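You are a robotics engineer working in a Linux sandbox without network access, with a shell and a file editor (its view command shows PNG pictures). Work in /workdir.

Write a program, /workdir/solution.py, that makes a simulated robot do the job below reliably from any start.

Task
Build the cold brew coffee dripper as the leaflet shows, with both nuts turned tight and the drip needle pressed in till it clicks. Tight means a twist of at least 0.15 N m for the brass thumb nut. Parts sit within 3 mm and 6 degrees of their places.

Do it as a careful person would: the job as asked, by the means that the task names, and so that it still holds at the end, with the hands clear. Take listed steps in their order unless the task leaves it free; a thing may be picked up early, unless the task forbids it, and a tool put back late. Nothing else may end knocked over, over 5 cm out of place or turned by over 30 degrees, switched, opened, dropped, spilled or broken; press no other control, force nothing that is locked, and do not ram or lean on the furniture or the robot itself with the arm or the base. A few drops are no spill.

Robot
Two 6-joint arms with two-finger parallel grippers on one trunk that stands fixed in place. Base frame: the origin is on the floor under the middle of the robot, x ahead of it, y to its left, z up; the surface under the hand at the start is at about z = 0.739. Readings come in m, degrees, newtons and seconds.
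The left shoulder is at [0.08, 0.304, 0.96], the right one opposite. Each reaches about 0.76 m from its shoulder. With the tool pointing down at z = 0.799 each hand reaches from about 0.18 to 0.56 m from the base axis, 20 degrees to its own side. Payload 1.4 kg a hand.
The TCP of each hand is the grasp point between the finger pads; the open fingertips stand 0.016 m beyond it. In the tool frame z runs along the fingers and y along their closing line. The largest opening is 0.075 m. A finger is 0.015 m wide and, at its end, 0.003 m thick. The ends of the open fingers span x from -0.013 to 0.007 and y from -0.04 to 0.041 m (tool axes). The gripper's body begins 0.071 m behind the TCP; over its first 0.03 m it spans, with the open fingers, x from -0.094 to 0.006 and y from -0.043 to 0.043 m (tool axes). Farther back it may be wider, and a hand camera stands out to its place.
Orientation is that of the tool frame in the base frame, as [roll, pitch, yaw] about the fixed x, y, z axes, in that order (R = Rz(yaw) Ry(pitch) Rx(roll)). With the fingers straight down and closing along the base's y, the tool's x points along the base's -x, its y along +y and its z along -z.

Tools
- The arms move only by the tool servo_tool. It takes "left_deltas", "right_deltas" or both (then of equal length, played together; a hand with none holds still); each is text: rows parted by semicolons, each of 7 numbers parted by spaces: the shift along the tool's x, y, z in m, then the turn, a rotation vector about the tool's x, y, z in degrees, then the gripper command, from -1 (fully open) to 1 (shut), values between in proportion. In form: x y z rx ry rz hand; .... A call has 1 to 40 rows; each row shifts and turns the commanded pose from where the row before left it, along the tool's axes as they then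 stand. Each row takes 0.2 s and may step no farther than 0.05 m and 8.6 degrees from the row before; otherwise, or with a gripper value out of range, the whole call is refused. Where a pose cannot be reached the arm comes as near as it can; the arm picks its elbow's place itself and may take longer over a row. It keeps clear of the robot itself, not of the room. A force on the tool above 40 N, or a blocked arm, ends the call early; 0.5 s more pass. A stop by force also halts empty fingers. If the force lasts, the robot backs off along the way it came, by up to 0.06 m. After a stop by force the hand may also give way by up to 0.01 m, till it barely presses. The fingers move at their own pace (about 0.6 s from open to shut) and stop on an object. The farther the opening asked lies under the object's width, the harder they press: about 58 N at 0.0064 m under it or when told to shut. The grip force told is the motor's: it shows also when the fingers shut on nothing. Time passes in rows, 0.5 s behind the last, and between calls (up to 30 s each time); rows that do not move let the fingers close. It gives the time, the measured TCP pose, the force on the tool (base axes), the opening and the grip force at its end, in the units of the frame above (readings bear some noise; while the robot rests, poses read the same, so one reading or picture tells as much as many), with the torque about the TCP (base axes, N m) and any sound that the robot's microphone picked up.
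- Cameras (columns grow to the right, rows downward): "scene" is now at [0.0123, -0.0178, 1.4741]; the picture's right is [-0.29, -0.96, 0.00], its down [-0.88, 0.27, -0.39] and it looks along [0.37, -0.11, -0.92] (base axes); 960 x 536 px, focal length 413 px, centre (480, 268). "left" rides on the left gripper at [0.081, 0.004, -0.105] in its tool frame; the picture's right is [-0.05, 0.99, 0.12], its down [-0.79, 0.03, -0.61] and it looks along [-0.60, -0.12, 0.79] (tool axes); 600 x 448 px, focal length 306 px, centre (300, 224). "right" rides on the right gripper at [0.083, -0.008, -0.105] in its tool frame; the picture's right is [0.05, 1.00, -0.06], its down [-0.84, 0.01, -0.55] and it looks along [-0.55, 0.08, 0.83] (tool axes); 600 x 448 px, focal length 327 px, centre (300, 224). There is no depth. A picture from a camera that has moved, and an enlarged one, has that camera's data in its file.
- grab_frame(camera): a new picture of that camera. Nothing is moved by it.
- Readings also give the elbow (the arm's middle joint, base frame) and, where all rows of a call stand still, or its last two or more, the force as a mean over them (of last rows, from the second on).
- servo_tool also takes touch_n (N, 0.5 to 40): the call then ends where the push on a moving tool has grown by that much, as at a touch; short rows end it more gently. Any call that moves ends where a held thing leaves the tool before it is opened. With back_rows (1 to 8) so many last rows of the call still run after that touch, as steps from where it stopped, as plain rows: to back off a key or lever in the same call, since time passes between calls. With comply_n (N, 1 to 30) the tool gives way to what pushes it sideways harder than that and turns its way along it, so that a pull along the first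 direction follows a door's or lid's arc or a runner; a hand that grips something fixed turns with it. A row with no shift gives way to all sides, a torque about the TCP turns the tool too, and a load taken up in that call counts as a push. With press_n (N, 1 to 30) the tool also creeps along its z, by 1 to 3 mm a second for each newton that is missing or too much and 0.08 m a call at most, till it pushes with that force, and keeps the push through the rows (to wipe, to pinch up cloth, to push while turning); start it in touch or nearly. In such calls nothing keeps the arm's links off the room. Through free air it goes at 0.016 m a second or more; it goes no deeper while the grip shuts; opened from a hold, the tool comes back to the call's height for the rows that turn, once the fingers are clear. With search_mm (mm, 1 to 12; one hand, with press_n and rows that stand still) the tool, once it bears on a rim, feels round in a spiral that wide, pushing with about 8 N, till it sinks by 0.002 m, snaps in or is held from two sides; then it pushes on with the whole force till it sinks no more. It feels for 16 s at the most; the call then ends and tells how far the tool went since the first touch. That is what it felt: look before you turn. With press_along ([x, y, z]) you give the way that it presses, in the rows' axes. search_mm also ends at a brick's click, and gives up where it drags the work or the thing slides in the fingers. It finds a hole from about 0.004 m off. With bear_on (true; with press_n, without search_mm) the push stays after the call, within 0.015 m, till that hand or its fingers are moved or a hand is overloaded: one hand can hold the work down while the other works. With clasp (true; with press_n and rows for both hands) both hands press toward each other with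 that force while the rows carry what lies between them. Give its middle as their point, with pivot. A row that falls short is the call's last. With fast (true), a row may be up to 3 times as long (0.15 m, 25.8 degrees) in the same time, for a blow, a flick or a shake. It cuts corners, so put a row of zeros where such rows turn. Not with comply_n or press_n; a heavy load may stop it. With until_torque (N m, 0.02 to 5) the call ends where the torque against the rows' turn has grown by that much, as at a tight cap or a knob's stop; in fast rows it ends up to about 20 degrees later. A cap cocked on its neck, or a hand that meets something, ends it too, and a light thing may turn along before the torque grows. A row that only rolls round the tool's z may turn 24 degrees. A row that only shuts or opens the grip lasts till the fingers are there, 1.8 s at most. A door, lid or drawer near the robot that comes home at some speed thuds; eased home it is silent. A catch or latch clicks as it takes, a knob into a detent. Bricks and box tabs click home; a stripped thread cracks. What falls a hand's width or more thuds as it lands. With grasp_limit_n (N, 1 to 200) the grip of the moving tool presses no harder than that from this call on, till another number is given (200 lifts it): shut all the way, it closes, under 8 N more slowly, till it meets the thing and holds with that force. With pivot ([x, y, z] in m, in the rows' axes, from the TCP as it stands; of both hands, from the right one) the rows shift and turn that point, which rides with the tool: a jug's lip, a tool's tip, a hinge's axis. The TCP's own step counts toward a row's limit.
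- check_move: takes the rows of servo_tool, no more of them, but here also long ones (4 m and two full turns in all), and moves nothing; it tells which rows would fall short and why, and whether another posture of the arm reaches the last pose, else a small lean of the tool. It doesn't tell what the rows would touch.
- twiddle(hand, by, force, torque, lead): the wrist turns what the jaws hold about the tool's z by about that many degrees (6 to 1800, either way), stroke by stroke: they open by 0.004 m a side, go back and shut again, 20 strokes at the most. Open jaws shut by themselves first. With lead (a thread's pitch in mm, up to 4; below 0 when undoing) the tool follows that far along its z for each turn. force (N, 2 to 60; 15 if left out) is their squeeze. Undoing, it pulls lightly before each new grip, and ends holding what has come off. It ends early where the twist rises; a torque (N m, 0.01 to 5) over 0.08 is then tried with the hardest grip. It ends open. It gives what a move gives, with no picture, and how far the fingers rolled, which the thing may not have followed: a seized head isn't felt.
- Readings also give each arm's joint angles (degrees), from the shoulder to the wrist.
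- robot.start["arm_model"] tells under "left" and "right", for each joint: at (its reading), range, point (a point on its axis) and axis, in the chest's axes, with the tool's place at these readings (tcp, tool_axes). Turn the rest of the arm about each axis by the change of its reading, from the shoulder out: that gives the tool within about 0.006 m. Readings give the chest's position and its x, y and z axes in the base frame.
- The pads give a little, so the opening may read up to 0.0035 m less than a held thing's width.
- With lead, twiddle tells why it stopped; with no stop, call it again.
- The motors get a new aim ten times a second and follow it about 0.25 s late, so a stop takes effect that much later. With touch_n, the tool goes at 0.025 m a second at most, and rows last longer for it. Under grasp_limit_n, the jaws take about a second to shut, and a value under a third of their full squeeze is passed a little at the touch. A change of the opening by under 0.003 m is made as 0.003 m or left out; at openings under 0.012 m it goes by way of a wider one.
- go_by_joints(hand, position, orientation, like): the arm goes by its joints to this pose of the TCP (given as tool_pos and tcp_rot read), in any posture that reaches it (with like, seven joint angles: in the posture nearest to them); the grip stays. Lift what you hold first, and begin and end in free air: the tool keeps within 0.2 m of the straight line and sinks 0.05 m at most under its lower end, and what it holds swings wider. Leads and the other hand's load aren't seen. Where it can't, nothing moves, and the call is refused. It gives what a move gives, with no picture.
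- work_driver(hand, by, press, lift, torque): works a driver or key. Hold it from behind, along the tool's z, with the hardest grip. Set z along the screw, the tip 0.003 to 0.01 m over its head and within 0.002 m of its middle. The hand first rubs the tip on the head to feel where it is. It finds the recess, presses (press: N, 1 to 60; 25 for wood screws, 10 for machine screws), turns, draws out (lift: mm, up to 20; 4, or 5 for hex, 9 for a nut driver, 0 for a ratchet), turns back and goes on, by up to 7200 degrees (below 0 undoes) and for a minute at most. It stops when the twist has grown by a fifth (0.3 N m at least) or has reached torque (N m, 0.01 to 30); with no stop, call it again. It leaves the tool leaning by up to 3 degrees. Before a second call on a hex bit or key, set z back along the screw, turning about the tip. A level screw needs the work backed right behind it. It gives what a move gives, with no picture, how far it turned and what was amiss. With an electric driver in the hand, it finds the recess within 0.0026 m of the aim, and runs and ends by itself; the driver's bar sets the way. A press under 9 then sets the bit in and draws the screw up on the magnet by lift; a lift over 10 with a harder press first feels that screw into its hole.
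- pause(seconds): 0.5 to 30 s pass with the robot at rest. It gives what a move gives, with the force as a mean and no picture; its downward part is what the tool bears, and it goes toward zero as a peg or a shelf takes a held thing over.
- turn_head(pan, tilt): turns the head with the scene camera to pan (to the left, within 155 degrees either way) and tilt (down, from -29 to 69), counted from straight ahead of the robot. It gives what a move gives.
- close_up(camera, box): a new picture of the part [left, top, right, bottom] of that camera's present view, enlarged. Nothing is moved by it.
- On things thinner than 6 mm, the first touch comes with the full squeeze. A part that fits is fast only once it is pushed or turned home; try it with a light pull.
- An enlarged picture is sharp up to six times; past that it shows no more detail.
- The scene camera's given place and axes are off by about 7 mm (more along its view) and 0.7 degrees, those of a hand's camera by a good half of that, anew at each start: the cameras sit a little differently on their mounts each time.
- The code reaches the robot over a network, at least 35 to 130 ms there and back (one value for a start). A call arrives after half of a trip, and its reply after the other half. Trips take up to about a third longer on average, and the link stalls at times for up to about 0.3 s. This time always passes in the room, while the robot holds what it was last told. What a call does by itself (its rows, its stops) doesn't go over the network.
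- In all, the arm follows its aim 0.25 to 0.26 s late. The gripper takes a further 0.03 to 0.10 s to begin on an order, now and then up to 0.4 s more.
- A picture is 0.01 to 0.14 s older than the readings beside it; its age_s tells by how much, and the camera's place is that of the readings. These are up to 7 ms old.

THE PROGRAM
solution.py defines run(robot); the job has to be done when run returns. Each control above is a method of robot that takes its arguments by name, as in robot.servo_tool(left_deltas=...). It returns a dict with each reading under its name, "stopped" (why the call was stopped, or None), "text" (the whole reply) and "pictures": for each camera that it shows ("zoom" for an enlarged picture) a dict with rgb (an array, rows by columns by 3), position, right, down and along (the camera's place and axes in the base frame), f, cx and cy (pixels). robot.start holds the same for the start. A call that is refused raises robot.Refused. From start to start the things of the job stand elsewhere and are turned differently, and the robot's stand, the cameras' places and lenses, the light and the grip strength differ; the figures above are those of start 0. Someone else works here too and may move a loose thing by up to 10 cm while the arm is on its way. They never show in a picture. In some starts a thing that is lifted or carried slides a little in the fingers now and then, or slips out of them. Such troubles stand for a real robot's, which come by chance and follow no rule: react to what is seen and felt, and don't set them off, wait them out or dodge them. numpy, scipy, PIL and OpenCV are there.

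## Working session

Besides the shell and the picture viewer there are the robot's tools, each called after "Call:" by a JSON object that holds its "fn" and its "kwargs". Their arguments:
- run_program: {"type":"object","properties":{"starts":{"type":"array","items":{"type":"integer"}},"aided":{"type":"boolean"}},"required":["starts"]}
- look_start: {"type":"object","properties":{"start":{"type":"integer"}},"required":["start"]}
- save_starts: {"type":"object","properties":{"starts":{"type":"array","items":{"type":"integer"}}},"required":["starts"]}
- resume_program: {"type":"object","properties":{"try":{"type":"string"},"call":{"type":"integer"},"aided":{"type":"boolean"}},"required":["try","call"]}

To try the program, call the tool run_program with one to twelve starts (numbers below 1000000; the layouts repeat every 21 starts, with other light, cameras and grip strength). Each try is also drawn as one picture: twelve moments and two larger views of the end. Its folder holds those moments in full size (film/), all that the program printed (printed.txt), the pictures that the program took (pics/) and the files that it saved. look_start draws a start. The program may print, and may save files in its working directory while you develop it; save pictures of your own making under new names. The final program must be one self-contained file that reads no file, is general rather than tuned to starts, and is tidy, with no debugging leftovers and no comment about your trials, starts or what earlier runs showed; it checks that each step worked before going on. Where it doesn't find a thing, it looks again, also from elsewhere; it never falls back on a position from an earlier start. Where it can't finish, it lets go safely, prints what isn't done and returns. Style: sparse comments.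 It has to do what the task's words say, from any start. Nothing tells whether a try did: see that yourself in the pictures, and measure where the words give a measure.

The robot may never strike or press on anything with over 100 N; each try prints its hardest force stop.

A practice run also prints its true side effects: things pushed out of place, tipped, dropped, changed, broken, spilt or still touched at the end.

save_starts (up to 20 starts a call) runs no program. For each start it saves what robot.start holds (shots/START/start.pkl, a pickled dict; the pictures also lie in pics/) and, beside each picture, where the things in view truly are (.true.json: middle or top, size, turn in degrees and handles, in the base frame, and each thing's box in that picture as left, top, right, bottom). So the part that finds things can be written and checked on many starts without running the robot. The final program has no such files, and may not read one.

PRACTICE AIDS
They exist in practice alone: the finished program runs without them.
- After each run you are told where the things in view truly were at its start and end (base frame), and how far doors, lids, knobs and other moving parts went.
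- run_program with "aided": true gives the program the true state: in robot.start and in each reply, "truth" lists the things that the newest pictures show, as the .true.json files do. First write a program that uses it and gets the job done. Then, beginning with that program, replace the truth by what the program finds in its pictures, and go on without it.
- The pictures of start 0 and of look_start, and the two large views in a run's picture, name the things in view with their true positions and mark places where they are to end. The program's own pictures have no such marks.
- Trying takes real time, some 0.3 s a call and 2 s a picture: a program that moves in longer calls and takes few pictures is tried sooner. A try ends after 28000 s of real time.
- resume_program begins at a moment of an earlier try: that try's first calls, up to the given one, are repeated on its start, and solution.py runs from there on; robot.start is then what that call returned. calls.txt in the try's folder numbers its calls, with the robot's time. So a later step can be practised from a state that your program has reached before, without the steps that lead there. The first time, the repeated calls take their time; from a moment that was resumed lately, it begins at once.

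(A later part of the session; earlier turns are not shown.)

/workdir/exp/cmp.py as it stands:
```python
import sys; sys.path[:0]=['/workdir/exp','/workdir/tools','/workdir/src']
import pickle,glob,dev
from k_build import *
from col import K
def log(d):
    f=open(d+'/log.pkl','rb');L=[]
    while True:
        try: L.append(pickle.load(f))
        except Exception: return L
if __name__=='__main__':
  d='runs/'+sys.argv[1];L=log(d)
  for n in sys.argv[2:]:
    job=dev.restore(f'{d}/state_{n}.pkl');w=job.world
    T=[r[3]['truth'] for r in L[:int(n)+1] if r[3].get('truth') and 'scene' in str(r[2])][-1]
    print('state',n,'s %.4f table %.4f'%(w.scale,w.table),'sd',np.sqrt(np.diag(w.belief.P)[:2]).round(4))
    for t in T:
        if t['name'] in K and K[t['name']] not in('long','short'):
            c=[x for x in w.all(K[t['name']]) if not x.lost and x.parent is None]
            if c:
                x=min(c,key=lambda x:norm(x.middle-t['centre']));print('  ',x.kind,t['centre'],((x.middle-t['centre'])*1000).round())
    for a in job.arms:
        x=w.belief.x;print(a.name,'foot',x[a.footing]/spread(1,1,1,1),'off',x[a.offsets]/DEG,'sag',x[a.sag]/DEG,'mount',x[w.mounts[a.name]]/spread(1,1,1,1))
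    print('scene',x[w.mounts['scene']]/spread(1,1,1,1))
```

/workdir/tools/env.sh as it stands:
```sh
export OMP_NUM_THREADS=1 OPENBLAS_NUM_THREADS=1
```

```bash
cd /workdir && . tools/env.sh && python - <<'E'
import sys; sys.path[:0]=['exp']
from cmp import *
for d in ['027_start2','029_start12','029_start16','033_start220','034_start223']:
    L=log('runs/'+d)
    for i,(n,name,kw,r) in enumerate(L):
        if 'left the tool' in str(r.get('stopped')):
            h='left' if 'left_deltas' in kw else 'right';print(d)
            for n,name,kw,r in L[i-2:i+2]: print('  ',n,name,len(kw.get(h+'_deltas','').split(';')),r['time_s'],r[h+'_tool_pos'],r[h+'_tcp_rot'],r[h+'_finger_gap'],r[h+'_grip_force'],str(r.get('stopped'))[:18],r.get('heard'))
E
sed -n '/checkpoint 16/,$p' runs/034_start223/say.txt | grep -E 'plan|gap|find' | cut -c1-150;  grep -h -E 'sight#[0-9]+ [a-z]+ [0-9.]+ [0-9.]+ ' runs/03[34]*/say.txt | cut -c1-120 | head -50
```

```text
027_start2
   427 servo_tool 1 665.4 [0.285, -0.4848, 0.7773] [174.5, 36.1, 107.0] 0.0234 50.7 None None
   428 servo_tool 4 666.8 [0.2856, -0.4856, 0.7946] [174.3, 36.2, 106.8] 0.0234 51.0 None None
   429 servo_tool 32 669.6 [0.3989, -0.4218, 0.8361] [176.0, 34.5, 131.8] 0.0 38.9 stopped in row 7 ( None
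   430 go_by_joints 1 670.4 [0.3989, -0.4218, 0.8361] [176.0, 34.5, 131.8] 0.0 38.9 None None
033_start220
   389 servo_tool 1 583.0 [0.5479, -0.1825, 0.7633] [175.4, 48.2, -170.3] 0.0215 56.3 None None
   390 servo_tool 4 584.5 [0.5468, -0.1824, 0.7797] [175.2, 48.3, -170.5] 0.0215 56.7 None None
   391 servo_tool 19 587.4 [0.5709, -0.0463, 0.89] [175.8, 46.0, -159.3] 0.0 44.0 stopped in row 8 ( None
   392 go_by_joints 1 588.2 [0.5707, -0.046, 0.8899] [175.8, 46.0, -159.3] 0.0 44.1 None None
034_start223
   624 servo_tool 1 1039.0 [0.4777, 0.3958, 0.7718] [177.5, 28.4, -172.4] 0.0554 51.1 None None
   625 servo_tool 4 1040.4 [0.4782, 0.3965, 0.7876] [177.4, 28.7, -172.6] 0.0554 51.0 None None
   626 servo_tool 25 1043.5 [0.4909, 0.2585, 0.91] [178.0, 27.1, 169.3] 0.0 37.4 stopped in row 8 ( thud
   627 go_by_joints 1 1044.3 [0.4909, 0.2585, 0.9098] [178.0, 27.1, 169.3] 0.0 37.5 None None
618/1028/2145 plan lid 2.44 left [12. 38. 107. 11. 0. 0.] lean 24 24 home
624/1039/2157  gap 55.4 57.1 [0.43 0.46 0.27]
636/1050/2174 find lid 1.18 (0.85 1.00 0.93) [504. 294.] 0.75 (0.41 1.00 0.78) [492. 278.]
636/1050/2175 plan lid 2.44 left [-1. 39. 105. 12. -0. -0.] lean 24 24 home
643/1063/2188  gap 55.4 57.1 [0.19 1.3 1.22]
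32/66/85     sight#9 cup 0.60 0.76 0.77/359 0.83/314 z2 43 d [-11.44 -5.6 4.08]
39/79/103     sight#10 base 0.72 0.69 0.78/234 0.70/419 z2 19 d [-4.76 0.77 -0.33]
43/83/109     sight#13 cup 0.79 0.76 0.77/333 0.85/241 z2 14 d [0.23 -0.04 0.2 ]
56/98/131     sight#18 beaker 0.59 0.56 0.29/698 0.60/698 z2 3 d [0.02 -0.36 -0.34]
63/110/150     sight#20 beaker 0.47 0.79 0.59/615 0.66/450 z2 9 d [7.57 -2.08 3.48]
109/168/247     sight#38 long 0.73 0.64 0.76/182 0.73/193 z2 42 d [-5.14 -0.08 -0.71]
139/206/316     sight#51 long 0.52 0.73 0.85/176 0.70/182 z2 20 d [-2.8 -2.27 2.04]
172/259/393     sight#62 shelf 0.76 0.73 0.77/297 0.78/152 z2 13 d [-0.5 0.25 0.16]
190/282/429     sight#69 amber 0.87 0.84 0.60/734 0.68/431 z2 13 d [2.82 -0.13 2.11]
216/324/492     sight#78 filter 0.52 0.65 0.70/230 z2 8 d [-11.8 -5.97 3.31]
229/341/513     sight#80 filter 0.63 0.60 0.52/227 0.77/203 z2 5 d [-0.81 0.58 -0.17]
233/344/517     sight#81 filter 0.55 0.58 0.70/236 0.39/81 z2 5 d [-9.38 -1.99 0.66]
238/354/530     sight#82 filter 0.67 0.64 0.58 0.69/208 z2 2 d [-0.25 -0.2 1.69]
244/372/546     sight#83 filter 0.76 0.74 0.79/192 z2 54 d [10.1 10.73 2.54]
256/388/565     sight#85 filter 0.77 0.74 0.80/195 z2 13 d [2.87 0.87 2.36]
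288/430/631     sight#97 filter 0.69 0.66 0.71/137 0.71/138 z2 8 d [0.5 -0.79 0.72]
291/436/637     sight#98 dish 0.83 0.80 0.71/341 0.77/276 z2 13 d [1.47 -2.57 1.26]
350/516/768     sight#120 short 0.70 0.79 0.82/206 0.92/81 z2 2 d [0.76 -0.28 1.3 ]
385/576/865     sight#132 nut 0.39 0.74 0.87/60 z2 14 d [-8.29 -3.17 4.66]
403/609/899     sight#133 nut 0.63 0.74 0.88/60 z2 1 d [-3.66 2.65 0.29]
417/627/921     sight#138 nut 0.43 0.62 0.67 0.84/51 0.00/0 z2 1 d [-0.53 -0.78 -0.39]
420/630/926     sight#140 nut 0.68 0.72 0.89/45 0.00/0 z2 2 d [0.79 0.24 -0.2 ]
424/636/941     sight#142 nut 0.72 0.73 0.86/60 z2 1 d [-1.01 0.54 0.52]
527/858/1604     sight#157 nut 0.41 0.76 0.89/60 z2 2 d [-8.04 -4.05 0.3 ]
535/873/1620     sight#158 nut 0.65 0.68 0.83/47 z2 1 d [-1.05 -1.18 0.76]
541/892/1639     sight#159 nut 0.15 0.69 0.82/60 z2 10 d [14.17 10.61 1.17]
553/911/1660     sight#161 nut 0.73 0.70 0.83/60 z2 2 d [0.69 -0.63 1.08]
639/1089/2205     sight#179 nut 0.73 0.72 0.77/60 0.82/38 z2 4 d [-0.7 0.46 -0.3 ]
644/1095/2214     sight#181 flask 0.13 0.15 0.13/1051 0.33/70 z2 4 d [0.33 -7.92 1.5 ]
666/1134/2260     sight#186 flask 0.72 0.70 0.55/1044 0.42/42 z2 13 d [-1.58 2.45 0.4 ]
719/1207/2413     sight#205 needle 0.64 0.69 0.74/140 0.74/141 z2 2 d [0.12 -0.1 3.14]
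31/64/81     sight#9 cup 0.69 0.66 0.71/313 z2 36 d [-6.52 -1.61 3.9 ]
34/66/84     sight#10 cup 0.68 0.65 0.70/323 z2 2 d [-0.17 -1.65 0.21]
41/81/107     sight#11 cup 0.64 0.64 0.61 0.62/279 0.76/93 z2 23 d [-0.48 1.93 -3.82]
48/101/126     sight#12 cup 0.71 0.68 0.71/354 0.76/137 z2 24 d [3.16 -7.27 4.52]
55/111/140     sight#13 base 0.73 0.71 0.73/249 0.75/320 z2 26 d [1.37 -0.04 -3.33]
59/115/146     sight#15 base 0.74 0.71 0.73/210 0.76/318 z2 5 d [0.83 -0.17 0.26]
62/117/151     sight#17 base 0.73 0.70 0.73/205 0.75/313 z2 4 d [-0.19 -0.12 -0.58]
73/136/172     sight#21 beaker 0.61 0.58 0.40/698 0.55/465 z2 8 d [1.05 -0.49 1.63]
85/152/194     sight#25 beaker 0.73 0.72 0.48/665 0.67/445 z2 6 d [0.19 -0.16 -0.03]
101/180/229     sight#30 funnel 0.13 0.12 0.11/321 0.08/69 z2 12 d [3.28 1.29 5.07]
198/314/416     sight#63 shelf 0.75 0.72 0.74/239 0.80/238 z2 15 d [-0.86 0.81 1.32]
221/351/467     sight#70 amber 0.71 0.68 0.45/718 0.61/520 z2 2 d [-0.02 0.59 -0.97]
225/355/475     sight#72 amber 0.67 0.65 0.61 0.44/717 0.55/513 z2 6 d [0.26 -0.19 -0.01]
228/358/481     sight#74 amber 0.70 0.67 0.45/717 0.59/505 z2 6 d [-0.12 -0.03 -0.02]
237/370/503     sight#76 amber 0.72 0.69 0.47/596 0.60/468 z2 3 d [0.49 -0.29 0.36]
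241/381/513     sight#77 filter 0.67 0.64 0.68/196 0.71/105 z2 9 d [-0.15 -0.75 0.88]
249/394/527     sight#79 filter 0.74 0.71 0.72/172 0.80/136 z2 6 d [-0.16 -0.41 0.24]
262/411/554     sight#83 filter 0.64 0.62 0.59 0.63/151 0.70/146 z2 6 d [0.45 0.13 0.67]
300/469/634     sight#97 short 0.69 0.74 0.72/193 0.91/114 z2 3 d [2.17 -1.44 0.61]
```

```bash
cd /workdir && . tools/env.sh && sed -n '/^class Shape/,/^def /p' src/c_shapes.py | head -60; sed -n '/^SHAPES/,/filter/p' src/c_shapes.py
```

```text
class Shape:
    """A union of pieces, with its origin in the middle of its foot."""

    def __init__(self, *pieces):
        self.pieces = pieces
        self.corners = np.vstack([p.corners for p in pieces])
        self.low, self.high = self.corners.min(0), self.corners.max(0)
        self.height = self.high[2]
        self.radius = np.linalg.norm(self.corners[:, :2], axis=1).max()
        self.middle = (self.low + self.high) / 2
        self.reach = np.linalg.norm(self.corners - self.middle, axis=1).max()

    def edges(self, eye):
        """Rows of point and direction along every edge."""
        return np.vstack([p.edges(eye) for p in self.pieces])

    def hides(self, P, eye):
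        way, to = unit(P - eye), self.middle - eye
        near = np.flatnonzero(to @ to - (way @ to) ** 2 < self.reach ** 2)
        hidden = np.zeros(len(P), bool)
        for piece in self.pieces if len(near) else ():
            hidden[near] |= piece.hides(P[near], eye)
        return hidden

    def distance(self, P):
        return np.min([p.distance(P) for p in self.pieces], 0)

    @cached_property
    def skin(self):
        """Points spread over the surface."""
        counts = np.minimum(np.ceil((self.high - self.low) / (1.5 * MM)).astype(int) + 1, 70)
        axes = [np.linspace(a, b, n) for a, b, n in zip(self.low, self.high, counts)]
        P = np.stack(np.meshgrid(*axes), -1).reshape(-1, 3)
        P = P[np.random.default_rng(0).permutation(len(P))[:30000]]
        inner = np.all([self.distance(P + d * 1.6 * MM) < 1e-6 for d in np.r_[np.eye(3), -np.eye(3)]], 0)
        P = np.vstack([self.corners, P[(self.distance(P) < 1e-6) & ~inner]])
        return P[np.unique(np.round(P / (10 * MM)), axis=0, return_index=True)[1]]


def turned(*profile):
SHAPES = {
    'base': Shape(Piece(plate([(x, y, 14) for x in (-86, 86) for y in (-48, 48)], 26, 16),
                        turned((30.5, 12), (30.5, 25), (31.5, 26)),
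                        *[square((6.3, 12), (6.3, 25), (7.3, 26), x=x) for x in (-SPAN, SPAN)], step=3 * MM)),
    'shelf': Shape(Piece(plate([(0, 0, 36), (SPAN, 0, 17), (-SPAN, 0, 17)], 10, 24),
                         turned((22.5, 0), (22.5, 9), (23.5, 10)),
                         *[square((6.4, 0), (6.4, 9), (7.4, 10), x=x) for x in (-SPAN, SPAN)], step=3 * MM)),
    'cup': Shape(Piece(turned((29, 0), (30, 1), (30, 31.8)), turned((26.6, 4), (26.6, 31), (27.6, 31.8)))),
    'beaker': Shape(Piece(turned((24.2, 0), (26, 2), (26, 84.7)), turned((23, 4), (23, 84.7)),
                          clear=True, rings=(35, 47, 59, 71))),
    'funnel': Shape(Piece(turned((20.4, 0), (22.4, 2), (22.4, 8), (28, 8), (28, 22.7)),
                          turned((2.7, 0), (2.7, 3), (19.2, 3), (19.2, 11), (25, 15), (25.3, 22.7)))),
    'long': Shape(Piece(square((5, 0), (6, 1), (6, 13), (11, 13), (11, 132), (6, 132), (6, 154), (5, 155)), step=3 * MM)),
    'amber': Shape(Piece(turned((20.2, 0), (22, 2), (22, 28), (27, 28), (27, 62.7)),
                         turned((18.8, 4), (18.8, 31), (24, 34), (24, 62.7)), clear=True)),
    'filter': Shape(Piece(turned((17, 0), (18, 1), (18, 4), (2, 4), (2, 37), (6, 39), (6, 49), (5, 50)))),
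```

```bash
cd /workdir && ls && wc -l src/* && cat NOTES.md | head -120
```

```text
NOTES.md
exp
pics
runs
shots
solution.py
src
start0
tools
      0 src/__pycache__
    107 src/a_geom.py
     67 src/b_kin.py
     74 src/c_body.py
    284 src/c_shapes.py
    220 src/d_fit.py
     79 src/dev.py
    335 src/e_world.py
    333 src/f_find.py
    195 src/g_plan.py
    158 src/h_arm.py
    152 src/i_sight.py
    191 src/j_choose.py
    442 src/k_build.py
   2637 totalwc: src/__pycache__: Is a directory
```

```bash
cd /workdir && cat src/j_choose.py
```

```text
from i_sight import *


# ---------------------------------------------------------------- choosing what to move where

LIFT = 0.016


class Tower:
    """The posts and what they carry. Each storey can tip, shear and twist in the play of its posts."""

    STOREYS = (('long', 26, 145), ('short', 155, 225))

    def __init__(self, base):
        self.base, self.belief = base, base.world.belief

    @property
    def parts(self):
        parts = [t for t in self.base.world.things if t.parent is self.base and t.kind not in ('cup', 'beaker', 'funnel')]
        return sorted(parts, key=lambda t: -t.local[2, 3])

    @property
    def leans(self):
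        return any(norm(self.belief.x[t.own[:2]]) > 6 * MM for t in self.parts if t.kind == 'shelf')

    def loosen(self, sigma):
        for posts, foot, top in self.STOREYS:
            ways = np.zeros((3, len(self.belief.x)))
            for part in self.parts:
                x, _, z = part.local[:3, 3] / MM
                if part.kind == posts:
                    moves = [(0, foot - z, 0, 1, 0, 0), (z - foot, 0, 0, 0, 1, 0), (0, 0, 0, x / (foot - top), 0, 0.5)]
                elif z > top - 20:
                    moves = [(0, foot - z, 0, 1, 0, 0), (top - foot, 0, 0, 0, 0, 0), (0, x, 0, 0, 0, 1)]
                else:
                    continue
                ways[:, part.own] = moves * np.repeat((MM, 1), 3) @ np.kron(np.eye(2), part.local[:3, :3])
            self.belief.P += (ways.T * np.square(sigma)) @ ways

    def straighten(self):
        for part in self.parts:
            self.belief.fade(part.own, spread(0.5, 0.2, 0.2, 1))
        self.loosen(np.full(3, 0.4 * DEG))


class Planner(Observer):
    def __init__(self, robot):
        super().__init__(robot)
        self.base, self.built = self.world.one('base'), []
        self.tower = Tower(self.base)

    @property
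    def step(self):
        return STEPS[len(self.built)]

    @property
    def mates(self):
        return [self.built[k] for k in self.step.on] or [self.base]

    @property
    def seat(self):
        """Where the part of this step belongs, going by the parts that take it."""
        step, mates = self.step, self.mates
        T = self.base.pose() @ frame(np.array([step.x, 0, step.z]) * MM * self.world.scale)
        if step.on:
            tops = [apply(t.place(), UP * t.shape.height) for t in mates]
            T[:2, 3] = np.mean(tops, 0)[:2]
            if len(mates) == 2:
                T[:3, :3] = rz(np.arctan2(*(tops[1] - tops[0])[1::-1]))
            elif step.kind == 'short':
                T[:3, :3] = rz(yaw_of(mates[0].pose()))
        return T

    @property
    def headroom(self):
        return (self.step.entry * self.world.scale + 14) * MM

    def offset(self, thing):
        """How far the part is from the seat, in mm at nominal size."""
        return (thing.position - self.seat[:3, 3]) / MM / self.world.scale

    def grasps(self, thing, T, rise, home=False, without=(), **how):
        return [Grasps(Room(self.world, arm, [thing, *without], alone=True), thing, T, rise, home, **how) for arm in self.arms]

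    def takings(self, thing, **how):
        rise = self.headroom if thing.parent else {'long': 0.024, 'needle': 0.026}.get(thing.kind, LIFT)
        return self.grasps(thing, thing.pose(), rise, **how)

    def free_spots(self, thing, radius, elbow_room):
        """Places on the table, the handiest first."""
        world = self.world
        grid = grid_over([(0.26, -0.56), (0.54, 0.56)], 0.035) + UP * world.table
        free = Room(world, self.arms[0], [thing], alone=True).gaps(with_radii(grid + UP * 0.012, 0.0), 0.2)
        free = np.minimum(free, world.inside_table(grid)) - radius
        appeal = np.minimum(free, elbow_room) - 0.15 * np.linalg.norm(grid[:, :2] - (0.38, 0), axis=1) - (free < 0.012)
        while appeal.max() > -0.5:
            spot = grid[np.argmax(appeal)]
            appeal[np.linalg.norm(grid - spot, axis=1) < 0.08] = -1
            yield spot

    def rests(self, thing, elbow_room=0.06):
        """Poses in which a part can be left on the table: upright if it stands firmly, and lying if it has toppled."""
        kind, shape = thing.kind, thing.shape
        if kind not in ('long', 'needle'):
            stances = turns(frame(), SYMMETRY.get(kind, 0.1), 46 * DEG)
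            yield from islice((shifted(T, p) for p in self.free_spots(thing, shape.radius, elbow_room) for T in stances), 12)
        for stance in toppled(kind, self.world.scale)[:int(tilt_of(thing.pose()) > 60 * DEG)]:
            for p in islice(self.free_spots(thing, shape.reach, elbow_room), 3):
                yield from (shifted(T, p) for T in turns(stance, 2 * np.pi, 61 * DEG))

    def stops(self, thing):
        """The grasps at the seat and at places on the way, each with what it costs to go on from there."""
        leavings = self.grasps(thing, self.seat, self.headroom, True)
        through = np.array([g.cost for g in leavings])
        yield leavings, 0
        for T in self.rests(thing):
            leavings = self.grasps(thing, T, LIFT)
            costs = np.array([g.cost for g in leavings])
            onward = np.min(costs + through) + 2
            through = np.minimum(through, costs + onward)
            yield leavings, onward

    def plan(self, takings, stops):
        """The cheapest way to bring one of the things to one of the stops: the thing and its two grasps."""
        best, enough = (np.inf,), min(g.cost.min() for pair in takings.values() for g in pair)
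        for rank, (leavings, onward) in enumerate(stops if np.isfinite(enough) else ()):
            for thing in takings:
                for taking, leaving in zip(takings[thing], leavings):
                    whim = self.world.rng.uniform(0, 1.5 * max(0, self.setbacks - 1), len(taking.cost))
                    cost = taking.cost + leaving.cost + onward + whim
                    k = np.argmin(cost)
                    if cost[k] < best[0]:
                        best = (cost[k], thing, taking.best[k], leaving.best[k])
            enough += 1 if rank else 6 + min(12, *(g.cost.min() for g in leavings))
            if best[0] <= enough:
                break
        note('plan', list(takings)[0].kind, best[0], *([best[2].arm.name, (best[2].arm.posture(best[2].tool) / DEG).round(), 'lean', np.arccos(-best[2].tool[2, 2]) / DEG, np.arccos(-best[3].tool[2, 2]) / DEG, 'home' if best[3].home else best[3].part[:3, 2:].T.ravel()] if len(best) > 1 else []))  # DEV
        return best[1:]

    def plan_pinch(self, thing):
        """A plan to bring a hollow part nearer by its rim, which reaches farther than a grasp across it."""
        if thing.kind not in HOLLOW:
            return ()
        pinches, room = rim_pinches(thing.kind, self.world.scale), Room(self.world, self.arms[0], [thing], alone=True)
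        takings, holds = self.takings(thing, holds=pinches, width=RIM), np.array([squared(T) for T in pinches])
        for taking, (k, hold) in product(takings, enumerate(holds)):
            tipped = apply(taking.best[k].tool @ inv(hold), thing.shape.skin * self.world.scale)
            taking.cost[k] += 0 if room.gaps(with_radii(tipped, 3 * MM)).min() > 0 else np.inf
        return self.plan({thing: takings}, ((self.grasps(thing, T, LIFT, holds=holds, width=RIM), 0) for T in self.rests(thing)))

    def plan_room(self, thing):
        """A plan to set aside a part that keeps the hands from this one or from its seat."""
        def cost(without):
            ends = self.takings(thing, without=without), self.grasps(thing, self.seat, self.headroom, True, without)
            return [min(g.cost.min() for g in end) for end in ends]

        spot = (thing.middle, self.seat[:3, 3])[np.argmax(cost(()))]
        others = [t for t in self.world.loose() if t.kind not in (*FITTINGS, 'long', 'needle') and t is not thing]
        others = sorted(others, key=lambda t: norm((t.middle - spot)[:2]) - t.shape.height / 2)[:5]
        for count in (1, 2, 3):
            groups = {group: sum(cost(group)) for group in combinations(others, count)}
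            for other in dict.fromkeys(t for group in sorted(groups, key=groups.get) if groups[group] < 30 for t in group):
                plan = self.plan({other: self.takings(other)}, ((self.grasps(other, T, LIFT), 0) for T in self.rests(other, 0.13)))
                if plan:
                    return plan
        return ()

    def plan_righting(self):
        """A part and a grasp by which a free hand can bring the leaning tower upright."""
        parts = self.tower.parts
        for thing in [t for t in parts if t in self.built and t.kind not in ('filter', 'nut', 'needle')]:
            takings = self.grasps(thing, thing.pose(), 0)
            for arm, taking in zip(self.arms, takings):
                taking.cost += np.inf if arm.load else 0
            plan = self.plan({thing: takings}, [(self.grasps(thing, thing.nominal(), 0, without=parts), 0)])
            if plan:
                return plan[:2]
        return ()

    def plan_leaving(self, arm, reluctance):
        """How the held part can be left as it now sits in the fingers: in its seat, or else on the table."""
        thing, room = arm.load, Room(self.world, arm, alone=True)
        as_held = partial(Grasps, room, thing, holds=np.array([inv(thing.pose()) @ arm.pose()]), width=arm.gap + MM)
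        ways = [(6 + k / 2, as_held(T, LIFT)) for k, T in enumerate(self.rests(thing))]
        if thing.kind == self.step.kind and not self.base.lost:
            ways.append((reluctance + 20 * self.tower.leans, as_held(self.seat, self.headroom, True)))
        if not any(np.isfinite(grasps.cost[0]) for _, grasps in ways):
            raise Setback(f'there is no way to put the {thing.kind} down')
        extra, grasps = min(ways, key=lambda way: way[0] + way[1].cost[0])
        note('leaving', thing.kind, extra + grasps.cost[0], grasps.best[0].home)  # DEV
        return grasps.best[0]
```

```bash
cd /workdir && cat src/k_build.py
```

```text
from j_choose import *


# ---------------------------------------------------------------- building

NUDGED, MOVED, RATTLED = spread(1.5, 0, 0, 1), spread(6, 0, 0, 4), spread(0.6, 0.2, 0.25, 0.7)
SWAYED, TIPPED, SPRING_BACK = np.array([1.2, 1.2, 2.5]) * DEG, np.array([4, 3, 2.5]) * DEG, 0.5 * DEG
# How far a part may sit off in the fingers: across the pads, along the closing line and along its own axis.
PINCHED = np.array([1.2 * MM, 0.4 * MM, 1.2 * MM, 0.01, 0.02, 0.01])
SLID = np.array([3 * MM, 0.3 * MM, 3 * MM, 0.02, 0.07, 0.02])


class NutTurner:
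    """Runs a nut down its stud stroke by stroke, tightens it and sets the tower straight again."""

    def __init__(self, job, nut):
        self.job, self.nut, self.size = job, nut, MM * job.world.scale
        self.width = GRIPS['nut'][0] * self.size
        self.opening = self.width + 0.018
        holds = [hold for hold in styles('nut', job.world.scale)[0][1::2] if hold[2, 2] < -0.3]
        ways = [(arm, hold, self.swing(arm, hold)) for arm in job.arms for hold in holds]
        self.arm, self.hold, angles = max(ways, key=lambda way: len(way[2]) * way[1][2, 2] ** 2)
        if len(angles) < 8:
            raise Setback('no hand can turn the nut')
        self.first, self.last = angles[-1], angles[1]
        note('screw', self.arm.name, 'lean', np.arccos(-self.hold[2, 2]) / DEG, 'sweep', (self.first - self.last) / DEG)  # DEV

    def swing(self, arm, hold):
        """The widest stretch of turns about the upright through which the arm can hold the nut in this way."""
        bottom = self.job.seat[:3, 3] - UP * NUT_TRAVEL * self.size
        angles = bearing(arm.name, bottom) + np.arange(-120, 121, 4) * DEG
        room, free = Room(self.job.world, arm, [self.nut], alone=True), True
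        for rise in (0, 20 * MM):
            q = arm.posture(frame(bottom + UP * rise) @ frame(R=rz(angles)) @ hold)
            free &= (arm.leeway(q) > 2.5 * DEG) & (room.clearance(q, self.opening) > 1 * MM + rise / 4)
        return max(np.split(angles, np.flatnonzero(~free)), key=len)[1:]

    @property
    def height(self):
        """Of the nut over the shelf, in mm."""
        return self.job.offset(self.nut)[2] + NUT_TRAVEL

    def at(self, angle):
        lower = self.height - np.clip(self.height - 2.5, 0, NUT_TRAVEL)
        return frame(self.nut.position - UP * lower * self.size) @ frame(R=rz(angle)) @ self.hold

    @property
    def angle(self):
        middle = (self.first + self.last) / 2
        return middle + wrap(yaw_of(self.arm.tool(self.arm.aim) @ inv(self.hold)) - middle)

    def arc(self, end, pace):
        rows = np.arange(2 + int(abs((end - self.angle) / pace / self.hold[2, 2])))
        speed = np.minimum(np.minimum(rows, rows[::-1]) + 0.6, 2)
        return self.at(self.angle + (end - self.angle) * np.cumsum(speed) / speed.sum())

    def sweep(self, opening, pace, **options):
        self.arm.follow(self.arm.posture(self.arc(self.last, pace)), opening, fast=True, **options)

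    def reach_back(self):
        """Returns with the open fingers lifted, so that they don't drag on the shelf."""
        poses = self.arc(self.first, 18 * DEG)
        self.arm.follow(self.arm.posture(np.r_[raised(poses, 6 * MM), poses[-1:]]), self.opening, fast=True)

    def turn(self, angle, shift=0):
        T = self.arm.tool(self.arm.aim)
        axis = (T @ inv(self.hold))[:3, 3]
        self.arm.line(frame(axis + shift, rz(angle)) @ shifted(T, -axis), step=0.004)

    def look(self):
        self.nut.loosen(spread(0.2, 0.5, 0, 0))
        self.job.inspect(self.arm, self.nut, spread(0.7, 2, 0, 0))
        import dev; dev.truth(self.job)  # DEV
        if self.job.tower.leans:
            raise Setback('the dripper leans')

    def check_grip(self):
        if self.arm.gap < self.width - 3 * MM or self.arm.squeeze < 1:
            raise Setback("the nut isn't between the fingers")

    def run_down(self):
        """Strokes till the twist rises; the last ones are slow and light, to spare the thread."""
        turns = (self.first - self.last) / (2 * np.pi)
        for _ in range(int((max(self.height, 0) / PITCH + 3) / turns)):
            before = self.height
            try:
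                if before > 1.7:
                    self.sweep(self.width - 2.2 * MM, 17 * DEG, until_torque=0.16)
                else:
                    self.sweep(0, 9 * DEG, until_torque=0.12, grasp_limit_n=12)
            except Stopped:
                return
            note('  stroke', before, self.arm.torque, self.arm.gap / MM, self.arm.squeeze, (apply(self.arm.pose(), TIPS) - apply(self.at(self.last), TIPS)) / MM)  # DEV
            self.check_grip()
            self.nut.local = raised(self.nut.local, -min(PITCH * turns, before) * MM)
            self.reach_back()
            if before > 2.5 >= self.height:
                self.job.call('pause', seconds=0.5)
                self.look()
        raise Setback('the nut turns without getting tight')

    def tighten(self):
        self.arm.jaws(0, 30)
        self.check_grip()
        for k in range(20):
            self.turn(-1.2 * DEG)
            note('  tighten', self.arm.twisting, self.arm.torque, yaw_of(self.arm.read) / DEG)  # DEV
            if not (k - 9) * 0.025 < self.arm.twisting < TIGHT:
                break
        return self.arm.twisting >= TIGHT

    def misfit(self):
        """The turn about the nut and the shift that would set the upper shelf squarely over the base."""
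        job, shelf = self.job, [t for t in self.job.built if t.kind == 'shelf'][-1]
        job.tower.loosen(SWAYED * (0.4, 0.4, 1))
        shelf.loosen(RATTLED)
        job.look_at_dripper(self.arm)
        turn = wrap(yaw_of(job.base.pose()) - yaw_of(shelf.pose()), np.pi) + SPRING_BACK
        along = job.base.pose()[:3, 0] * job.step.x * self.size
        shift = (job.base.position + along - shelf.position - rz(-turn) @ along) * (1, 1, 0)
        import dev; note('  misfit', turn / DEG, shift / MM)  # DEV
        return turn, shift

    def straighten(self):
        for _ in range(3):
            self.arm.ease()
            turn, shift = self.misfit()
            if abs(turn) < 0.8 * DEG and norm(shift) < 2 * MM:
                return
            self.turn(turn, shift * (norm(shift) > 2 * MM))
            note('  back', self.arm.twisting, self.arm.torque)  # DEV

    def run(self):
        job, arm = self.job, self.arm
        job.park(*set(job.arms) - {arm})
        job.go(arm, arm.posture(raised(self.at(self.first), 0.016)), self.opening)
        try:
            for _ in range(4):
                self.look()
                arm.settle(self.at(self.first), 1.5 * MM)
                self.run_down()
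                if self.tighten():
                    break
                arm.ease(self.opening)
                self.reach_back()
            else:
                raise Setback("the nut doesn't get tight")
            self.straighten()
        finally:
            arm.ease(self.opening)
            arm.line(raised(arm.tool(arm.aim), 0.018))
            job.confirm(arm, self.nut)
        self.misfit()  # DEV
        if self.height > 3:
            raise Setback('the nut has jammed over the shelf')


class Builder(Planner):
    @property
    def clicked(self):
        return 'click' in self.heard or 'snap' in self.heard

    def take_hold(self, thing, grasp):
        """Closes the fingers on the part, and returns the tool's pose in the part's frame."""
        arm, before = grasp.arm, thing.pose()
        hold, clear = inv(before) @ grasp.tool, inv(before) @ grasp.clear
        turning = spread(1, 1, 1, thing.kind in SYMMETRY or tilt_of(before) > 25 * DEG) > 0

        def give_up(why):
            if thing not in self.built:
                thing.lose()
            raise Astray(why)

        def look():
            thing.loosen(NUDGED / 3 * turning)
            if not self.sight(self.pictures(arm, thing.corners), [thing], {thing: MOVED * turning}):
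                give_up(f'the {thing.kind} is no longer where it was')
            if np.max(np.divide(gap_between(before, thing.pose()), (0.012, 6 * DEG))) > 1:
                raise Astray(f'the {thing.kind} has been moved')

        self.park(*set(self.arms) - {arm})
        self.go(arm, arm.posture(grasp.clear), grasp.opening)
        look()
        arm.line(thing.pose() @ clear)
        with arm.way_back():
            if arm.posture(grasp.tool)[2] < STRETCHED:
                arm.line(thing.pose() @ blend(clear, hold, 0.5))
                look()
            arm.settle(thing.pose() @ hold, 1.4 * MM, 0.007 * unit((grasp.clear - grasp.tool)[:3, 3]))
            gap = arm.jaws(0)
            note(' gap', gap / MM, grasp.width / MM, (inv(thing.pose() @ hold) @ arm.pose())[:3, 3] / MM)  # DEV
            if abs(gap + MM - grasp.width) > 4 * MM or gap < EMPTY:
                arm.jaws(grasp.opening)
                give_up(f'the fingers missed the {thing.kind}')
        return squared(hold)

    def let_go(self, grasp):
        grasp.arm.ease(grasp.opening)
        grasp.arm.line(shifted(grasp.arm.tool(grasp.arm.aim), (grasp.clear - grasp.tool)[:3, 3]))

    def pick(self, thing, grasp):
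        arm, hold = grasp.arm, self.take_hold(thing, grasp)
        thing.put(arm, inv(hold), PINCHED, frame(apply(hold, (0, 0, 0.012)), np.c_[np.cross(hold[:3, 1], UP), hold[:3, 1], UP]))
        arm.load = thing
        arm.line(raised(arm.tool(arm.aim), grasp.rise), step=0.008)

    def set_upright(self, thing, grasp):
        hold = self.take_hold(thing, grasp)
        try:
            grasp.arm.line(thing.nominal() @ hold, step=0.002)
            self.tower.straighten()
        finally:
            self.let_go(grasp)
        self.look_at_dripper(grasp.arm)

    def holding(self, grasp, T):
        """The tool pose, near the planned one, that has the held part at T or turned to an equal pose."""
        thing = grasp.arm.load
        in_hand = inv(grasp.arm.pose()) @ thing.pose()
        yaw = yaw_of(inv(T) @ grasp.tool @ in_hand)
        if thing.kind in SYMMETRY:
            yaw -= wrap(yaw, SYMMETRY[thing.kind])
        return T @ frame(R=rz(yaw)) @ inv(in_hand)

    def look_at_tower(self, pictures):
        others = [t for t in self.built if t.kind not in (*GLASS, 'filter', 'nut') and t not in self.mates]
        others = sorted(others, key=lambda t: -t.corners[:, 2].max() - 0.03 * (t.kind == 'shelf'))[:4]
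        things = list(dict.fromkeys(self.mates + others + [self.base]))
        doubts = [dict.fromkeys(things, k * RATTLED) | {self.base: shift, self.tower: sway}
                  for k, shift, sway in ((1, NUDGED, SWAYED / 4), (2, MOVED, SWAYED), (3, NUDGED, TIPPED))]
        return self.sight(pictures, things, *doubts)

    def look_at_dripper(self, *arms):
        corners = np.vstack([t.corners for t in [self.base] + self.built])
        self.look_at_tower([self.close_up(camera, corners) for camera in [arm.name for arm in arms] + ['scene']])
        import dev; dev.truth(self); note('  sway', *[self.world.belief.x[t.own] / spread(1, 1, 1, 1) for t in self.tower.parts if t.kind == 'shelf'])  # DEV

    def look_at_load(self, pictures, thing):
        behind_glass = thing.kind == 'needle' and norm(self.offset(thing)) < self.step.entry
        if not self.sight(pictures, [thing], {thing: SLID}, {thing: 3 * SLID}, least=0.45, toll=0.12 if behind_glass else 0.03):
            raise Setback(f"the {thing.kind} isn't seen in the fingers")

    def look_at_work(self, arm):
        thing, entry = arm.load, raised(self.seat, self.step.snug * MM)
        pictures = self.pictures(arm, np.vstack([thing.corners, apply(entry, 1.2 * thing.shape.corners * (1, 1, -0.2)),
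                                                 apply(entry, SHAPES['lid'].corners * (1.6, 1.6, -1.6))]))
        if not self.look_at_tower(pictures):
            raise Astray("the dripper isn't where it was")
        if self.tower.leans:
            raise Setback('the dripper leans')
        self.look_at_load(pictures, thing)

    def inspect(self, arm, thing, *doubts):
        """Whether a part that has been let go is seen about where it belongs."""
        self.base.loosen(NUDGED / 5)
        pictures = self.pictures(arm, np.vstack([t.corners for t in [thing] + self.mates]))
        self.look_at_tower(pictures)
        seen = self.sight(pictures, [thing], *[{thing: doubt} for doubt in doubts], least=0.45)
        note('  seated', seen, self.offset(thing), tilt_of(thing.pose()) / DEG)  # DEV
        return seen

    def sits(self, thing):
        if thing.kind == 'needle':
            return self.clicked
        foot = apply(thing.place(), thing.shape.corners * (1, 1, 0))
        return norm(self.offset(thing)[:2]) < 5 and foot[:, 2].max() - self.seat[2, 3] < 4.5 * MM

    def insert(self, grasp):
        """Lines the held part up over its seat and lowers it till it is home."""
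        arm, thing, step, size = grasp.arm, grasp.arm.load, self.step, MM * self.world.scale
        offset = partial(self.offset, thing)

        def over(height, aside=0):
            return shifted(self.holding(grasp, raised(self.seat, height * size)), aside)

        def line_up(aside):
            for k in range(4):
                arm.stroke(over(step.snug + 4.5, aside))
                self.look_at_work(arm)
                note('  lined up', offset(), gap_between(over(0), arm.pose())[1] / DEG)  # DEV
                if max(norm(offset()[:2] - aside[:2] / MM), gap_between(over(0), arm.pose())[1] / (0.7 * DEG)) < 1 + k / 4:
                    return
                arm.learn()

        def lower(aside):
            for height in (*np.arange(step.snug - 3.5, 1, -7), *[-1.5] * (step.kind != 'needle')):
                arm.line(over(height, aside), step=0.002)
                note('  down', height, offset(), arm.force)  # DEV
                if offset()[2] > height + 2.8 or norm(offset()[:2] - aside[:2] / MM) > 3.5:
                    break
            if step.kind == 'needle':
                self.look_at_work(arm)
            return offset()[2] < min(step.snug - 2, 8) and norm(offset()[:2]) < 5

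        def home():
            return self.clicked if step.kind == 'needle' else offset()[2] < 2.5

        def push_home(stray):
            """Pushes ever harder till the needle clicks, or gently till another part is down."""
            for _ in range({'needle': 12, 'shelf': 1}.get(step.kind, 3)):
                if home() or norm(offset()[:2]) > stray or abs(arm.force[2]) > HARDEST_PUSH:
                    break
                arm.press(over(offset()[2] - 1), self.seat[:3, 3], 4)
                note('  pressed', offset(), arm.force, arm.trim / DEG)  # DEV
            return home()

        for attempt in range(6):
            self.look_at_work(arm)
            if np.max(np.divide(gap_between(over(0), grasp.tool), (0.015, 5 * DEG))) > 1:
                raise Setback(f'the {thing.kind} has shifted in the fingers')
            above = over(max(offset()[2], step.entry + 8))
            aside = 1.3 * MM * (attempt > 1) * heading(2.4 * (attempt + self.setbacks))
            arm.line(above)
            with arm.way_back():
                line_up(aside)
                self.heard = ''
                if lower(aside) and push_home(8 + attempt):
                    return
                arm.ease()
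                arm.line(above, step=0.008)
        raise Setback(f"the {thing.kind} doesn't go into its place")

    def set_down(self, grasp):
        arm, thing = grasp.arm, grasp.arm.load
        with suppress(Setback):
            self.look_at_load(self.pictures(arm, thing.corners), thing)
        with arm.way_back():
            arm.line(*[self.holding(grasp, raised(grasp.part, height)) for height in (0.008, -0.001)], step=0.004)

    def leave(self, arm, T, home):
        """Has the arm's load stand at T, turned about its own axis as it was held."""
        thing, arm.load = arm.load, None
        T = T @ frame(R=rz(yaw_of(inv(T) @ thing.pose())))
        if home:
            local = inv(self.base.pose()) @ T
            thing.put(self.base, frame(local[:3, 3] / self.world.scale, local[:3, :3]), spread(0.4, 0.4, 0.2, 1))
        else:
            thing.lay(T, spread(2, 0, 0, 1))

    def deliver(self, grasp):
        arm, thing = grasp.arm, grasp.arm.load
        self.go(arm, arm.posture(raised(grasp.tool, grasp.rise)))
        (self.insert if grasp.home else self.set_down)(grasp)
        self.leave(arm, self.seat if grasp.home else grasp.part, grasp.home)
        self.let_go(grasp)
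        if grasp.home:
            self.confirm(arm, thing)

    def confirm(self, arm, thing):
        """A part that was felt going home but doesn't show there counts as in its seat unless the table shows it."""
        if self.inspect(arm, thing, spread(1.5, 2.5, 2, 2), spread(3, 7, 6, 4)):
            return
        local = thing.local
        self.park(*self.arms)
        thing.lose()
        Finder(self.world, self.mosaic()).review()
        if thing.lost:
            thing.put(self.base, local, 2 * RATTLED)

    def advance(self):
        """Takes the next action of the present step."""
        things = [t for t in self.world.all(self.step.kind) if t not in self.built]
        there = [t for t in things if t.parent is self.base]
        loaded = [arm for arm in self.arms if arm.load]
        if self.base.lost or all(t.lost for t in things):
            raise Astray(f"the {'base' if self.base.lost else self.step.kind} isn't to be seen")
        if self.tower.leans:
            self.park(*self.arms)
            self.look_at_dripper()
        righting = self.tower.leans and self.plan_righting()
        if righting:
            self.set_upright(*righting)
        elif loaded:
            self.deliver(self.plan_leaving(loaded[0], 2.5 * self.setbacks))
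        elif there and self.sits(there[0]):
            if self.step.kind == 'nut':
                NutTurner(self, there[0]).run()
            self.built.append(there[0])
        else:
            self.fetch(there or [t for t in things if not t.lost])

    def fetch(self, things):
        plan = self.plan({t: self.takings(t) for t in things}, self.stops(things[0]))
        plan = plan or self.plan_pinch(things[0]) or self.plan_room(things[0])
        if not plan:
            raise Setback(f'the {self.step.kind} is out of reach')
        thing, taking, leaving = plan
        self.pick(thing, taking)
        self.deliver(leaving)

    def recover(self, setback):
        """Finds out how things stand after a setback."""
        self.call('pause', seconds=1)
        for arm in self.arms:
            thing = arm.load
            if thing and arm.gap < EMPTY:
                fell_in = thing.kind == self.step.kind and norm(self.offset(thing)[:2]) < 12
                self.leave(arm, self.seat, True)
                if not (fell_in and self.inspect(arm, thing, spread(1.5, 2.5, 2, 2), spread(4, 12, 10, 4))):
                    thing.lose()
        if isinstance(setback, Astray) or not any(arm.load for arm in self.arms):
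            self.search()
        if isinstance(setback, Astray) and not self.base.lost:
            self.look_at_dripper()

    def do_step(self):
        step, setback, self.setbacks, self.heard = self.step, None, 0, ''
        import dev; dev.checkpoint(self)  # DEV
        for _ in range(16):
            try:
                if setback:
                    self.recover(setback)
                    setback = None
                self.advance()
            except Setback as error:
                note('SETBACK', repr(error))  # DEV
                setback, self.setbacks = error, self.setbacks + 1
            if step in STEPS[:len(self.built)]:
                return
        raise setback or Setback(f"the {step.kind} doesn't get to its place")

    def stand_back(self):
        """Puts down whatever is held and takes both hands away from the work."""
        for arm in self.arms * 2:
            with suppress(Setback):
                if arm.load:
                    self.deliver(self.plan_leaving(arm, 100))
                self.park(arm)


def run(robot):
    import dev; robot = dev.Rec(robot)  # DEV
    job = Builder(robot)
    try:
        job.survey()
        for _ in STEPS:
            job.do_step()
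        print('The dripper is built.')
    except Setback as setback:
        print(f'Stopped, as {setback}. Not done:', ', '.join(step.kind for step in STEPS[len(job.built):]))
    job.stand_back()
    import dev; dev.final(job)  # DEV
```

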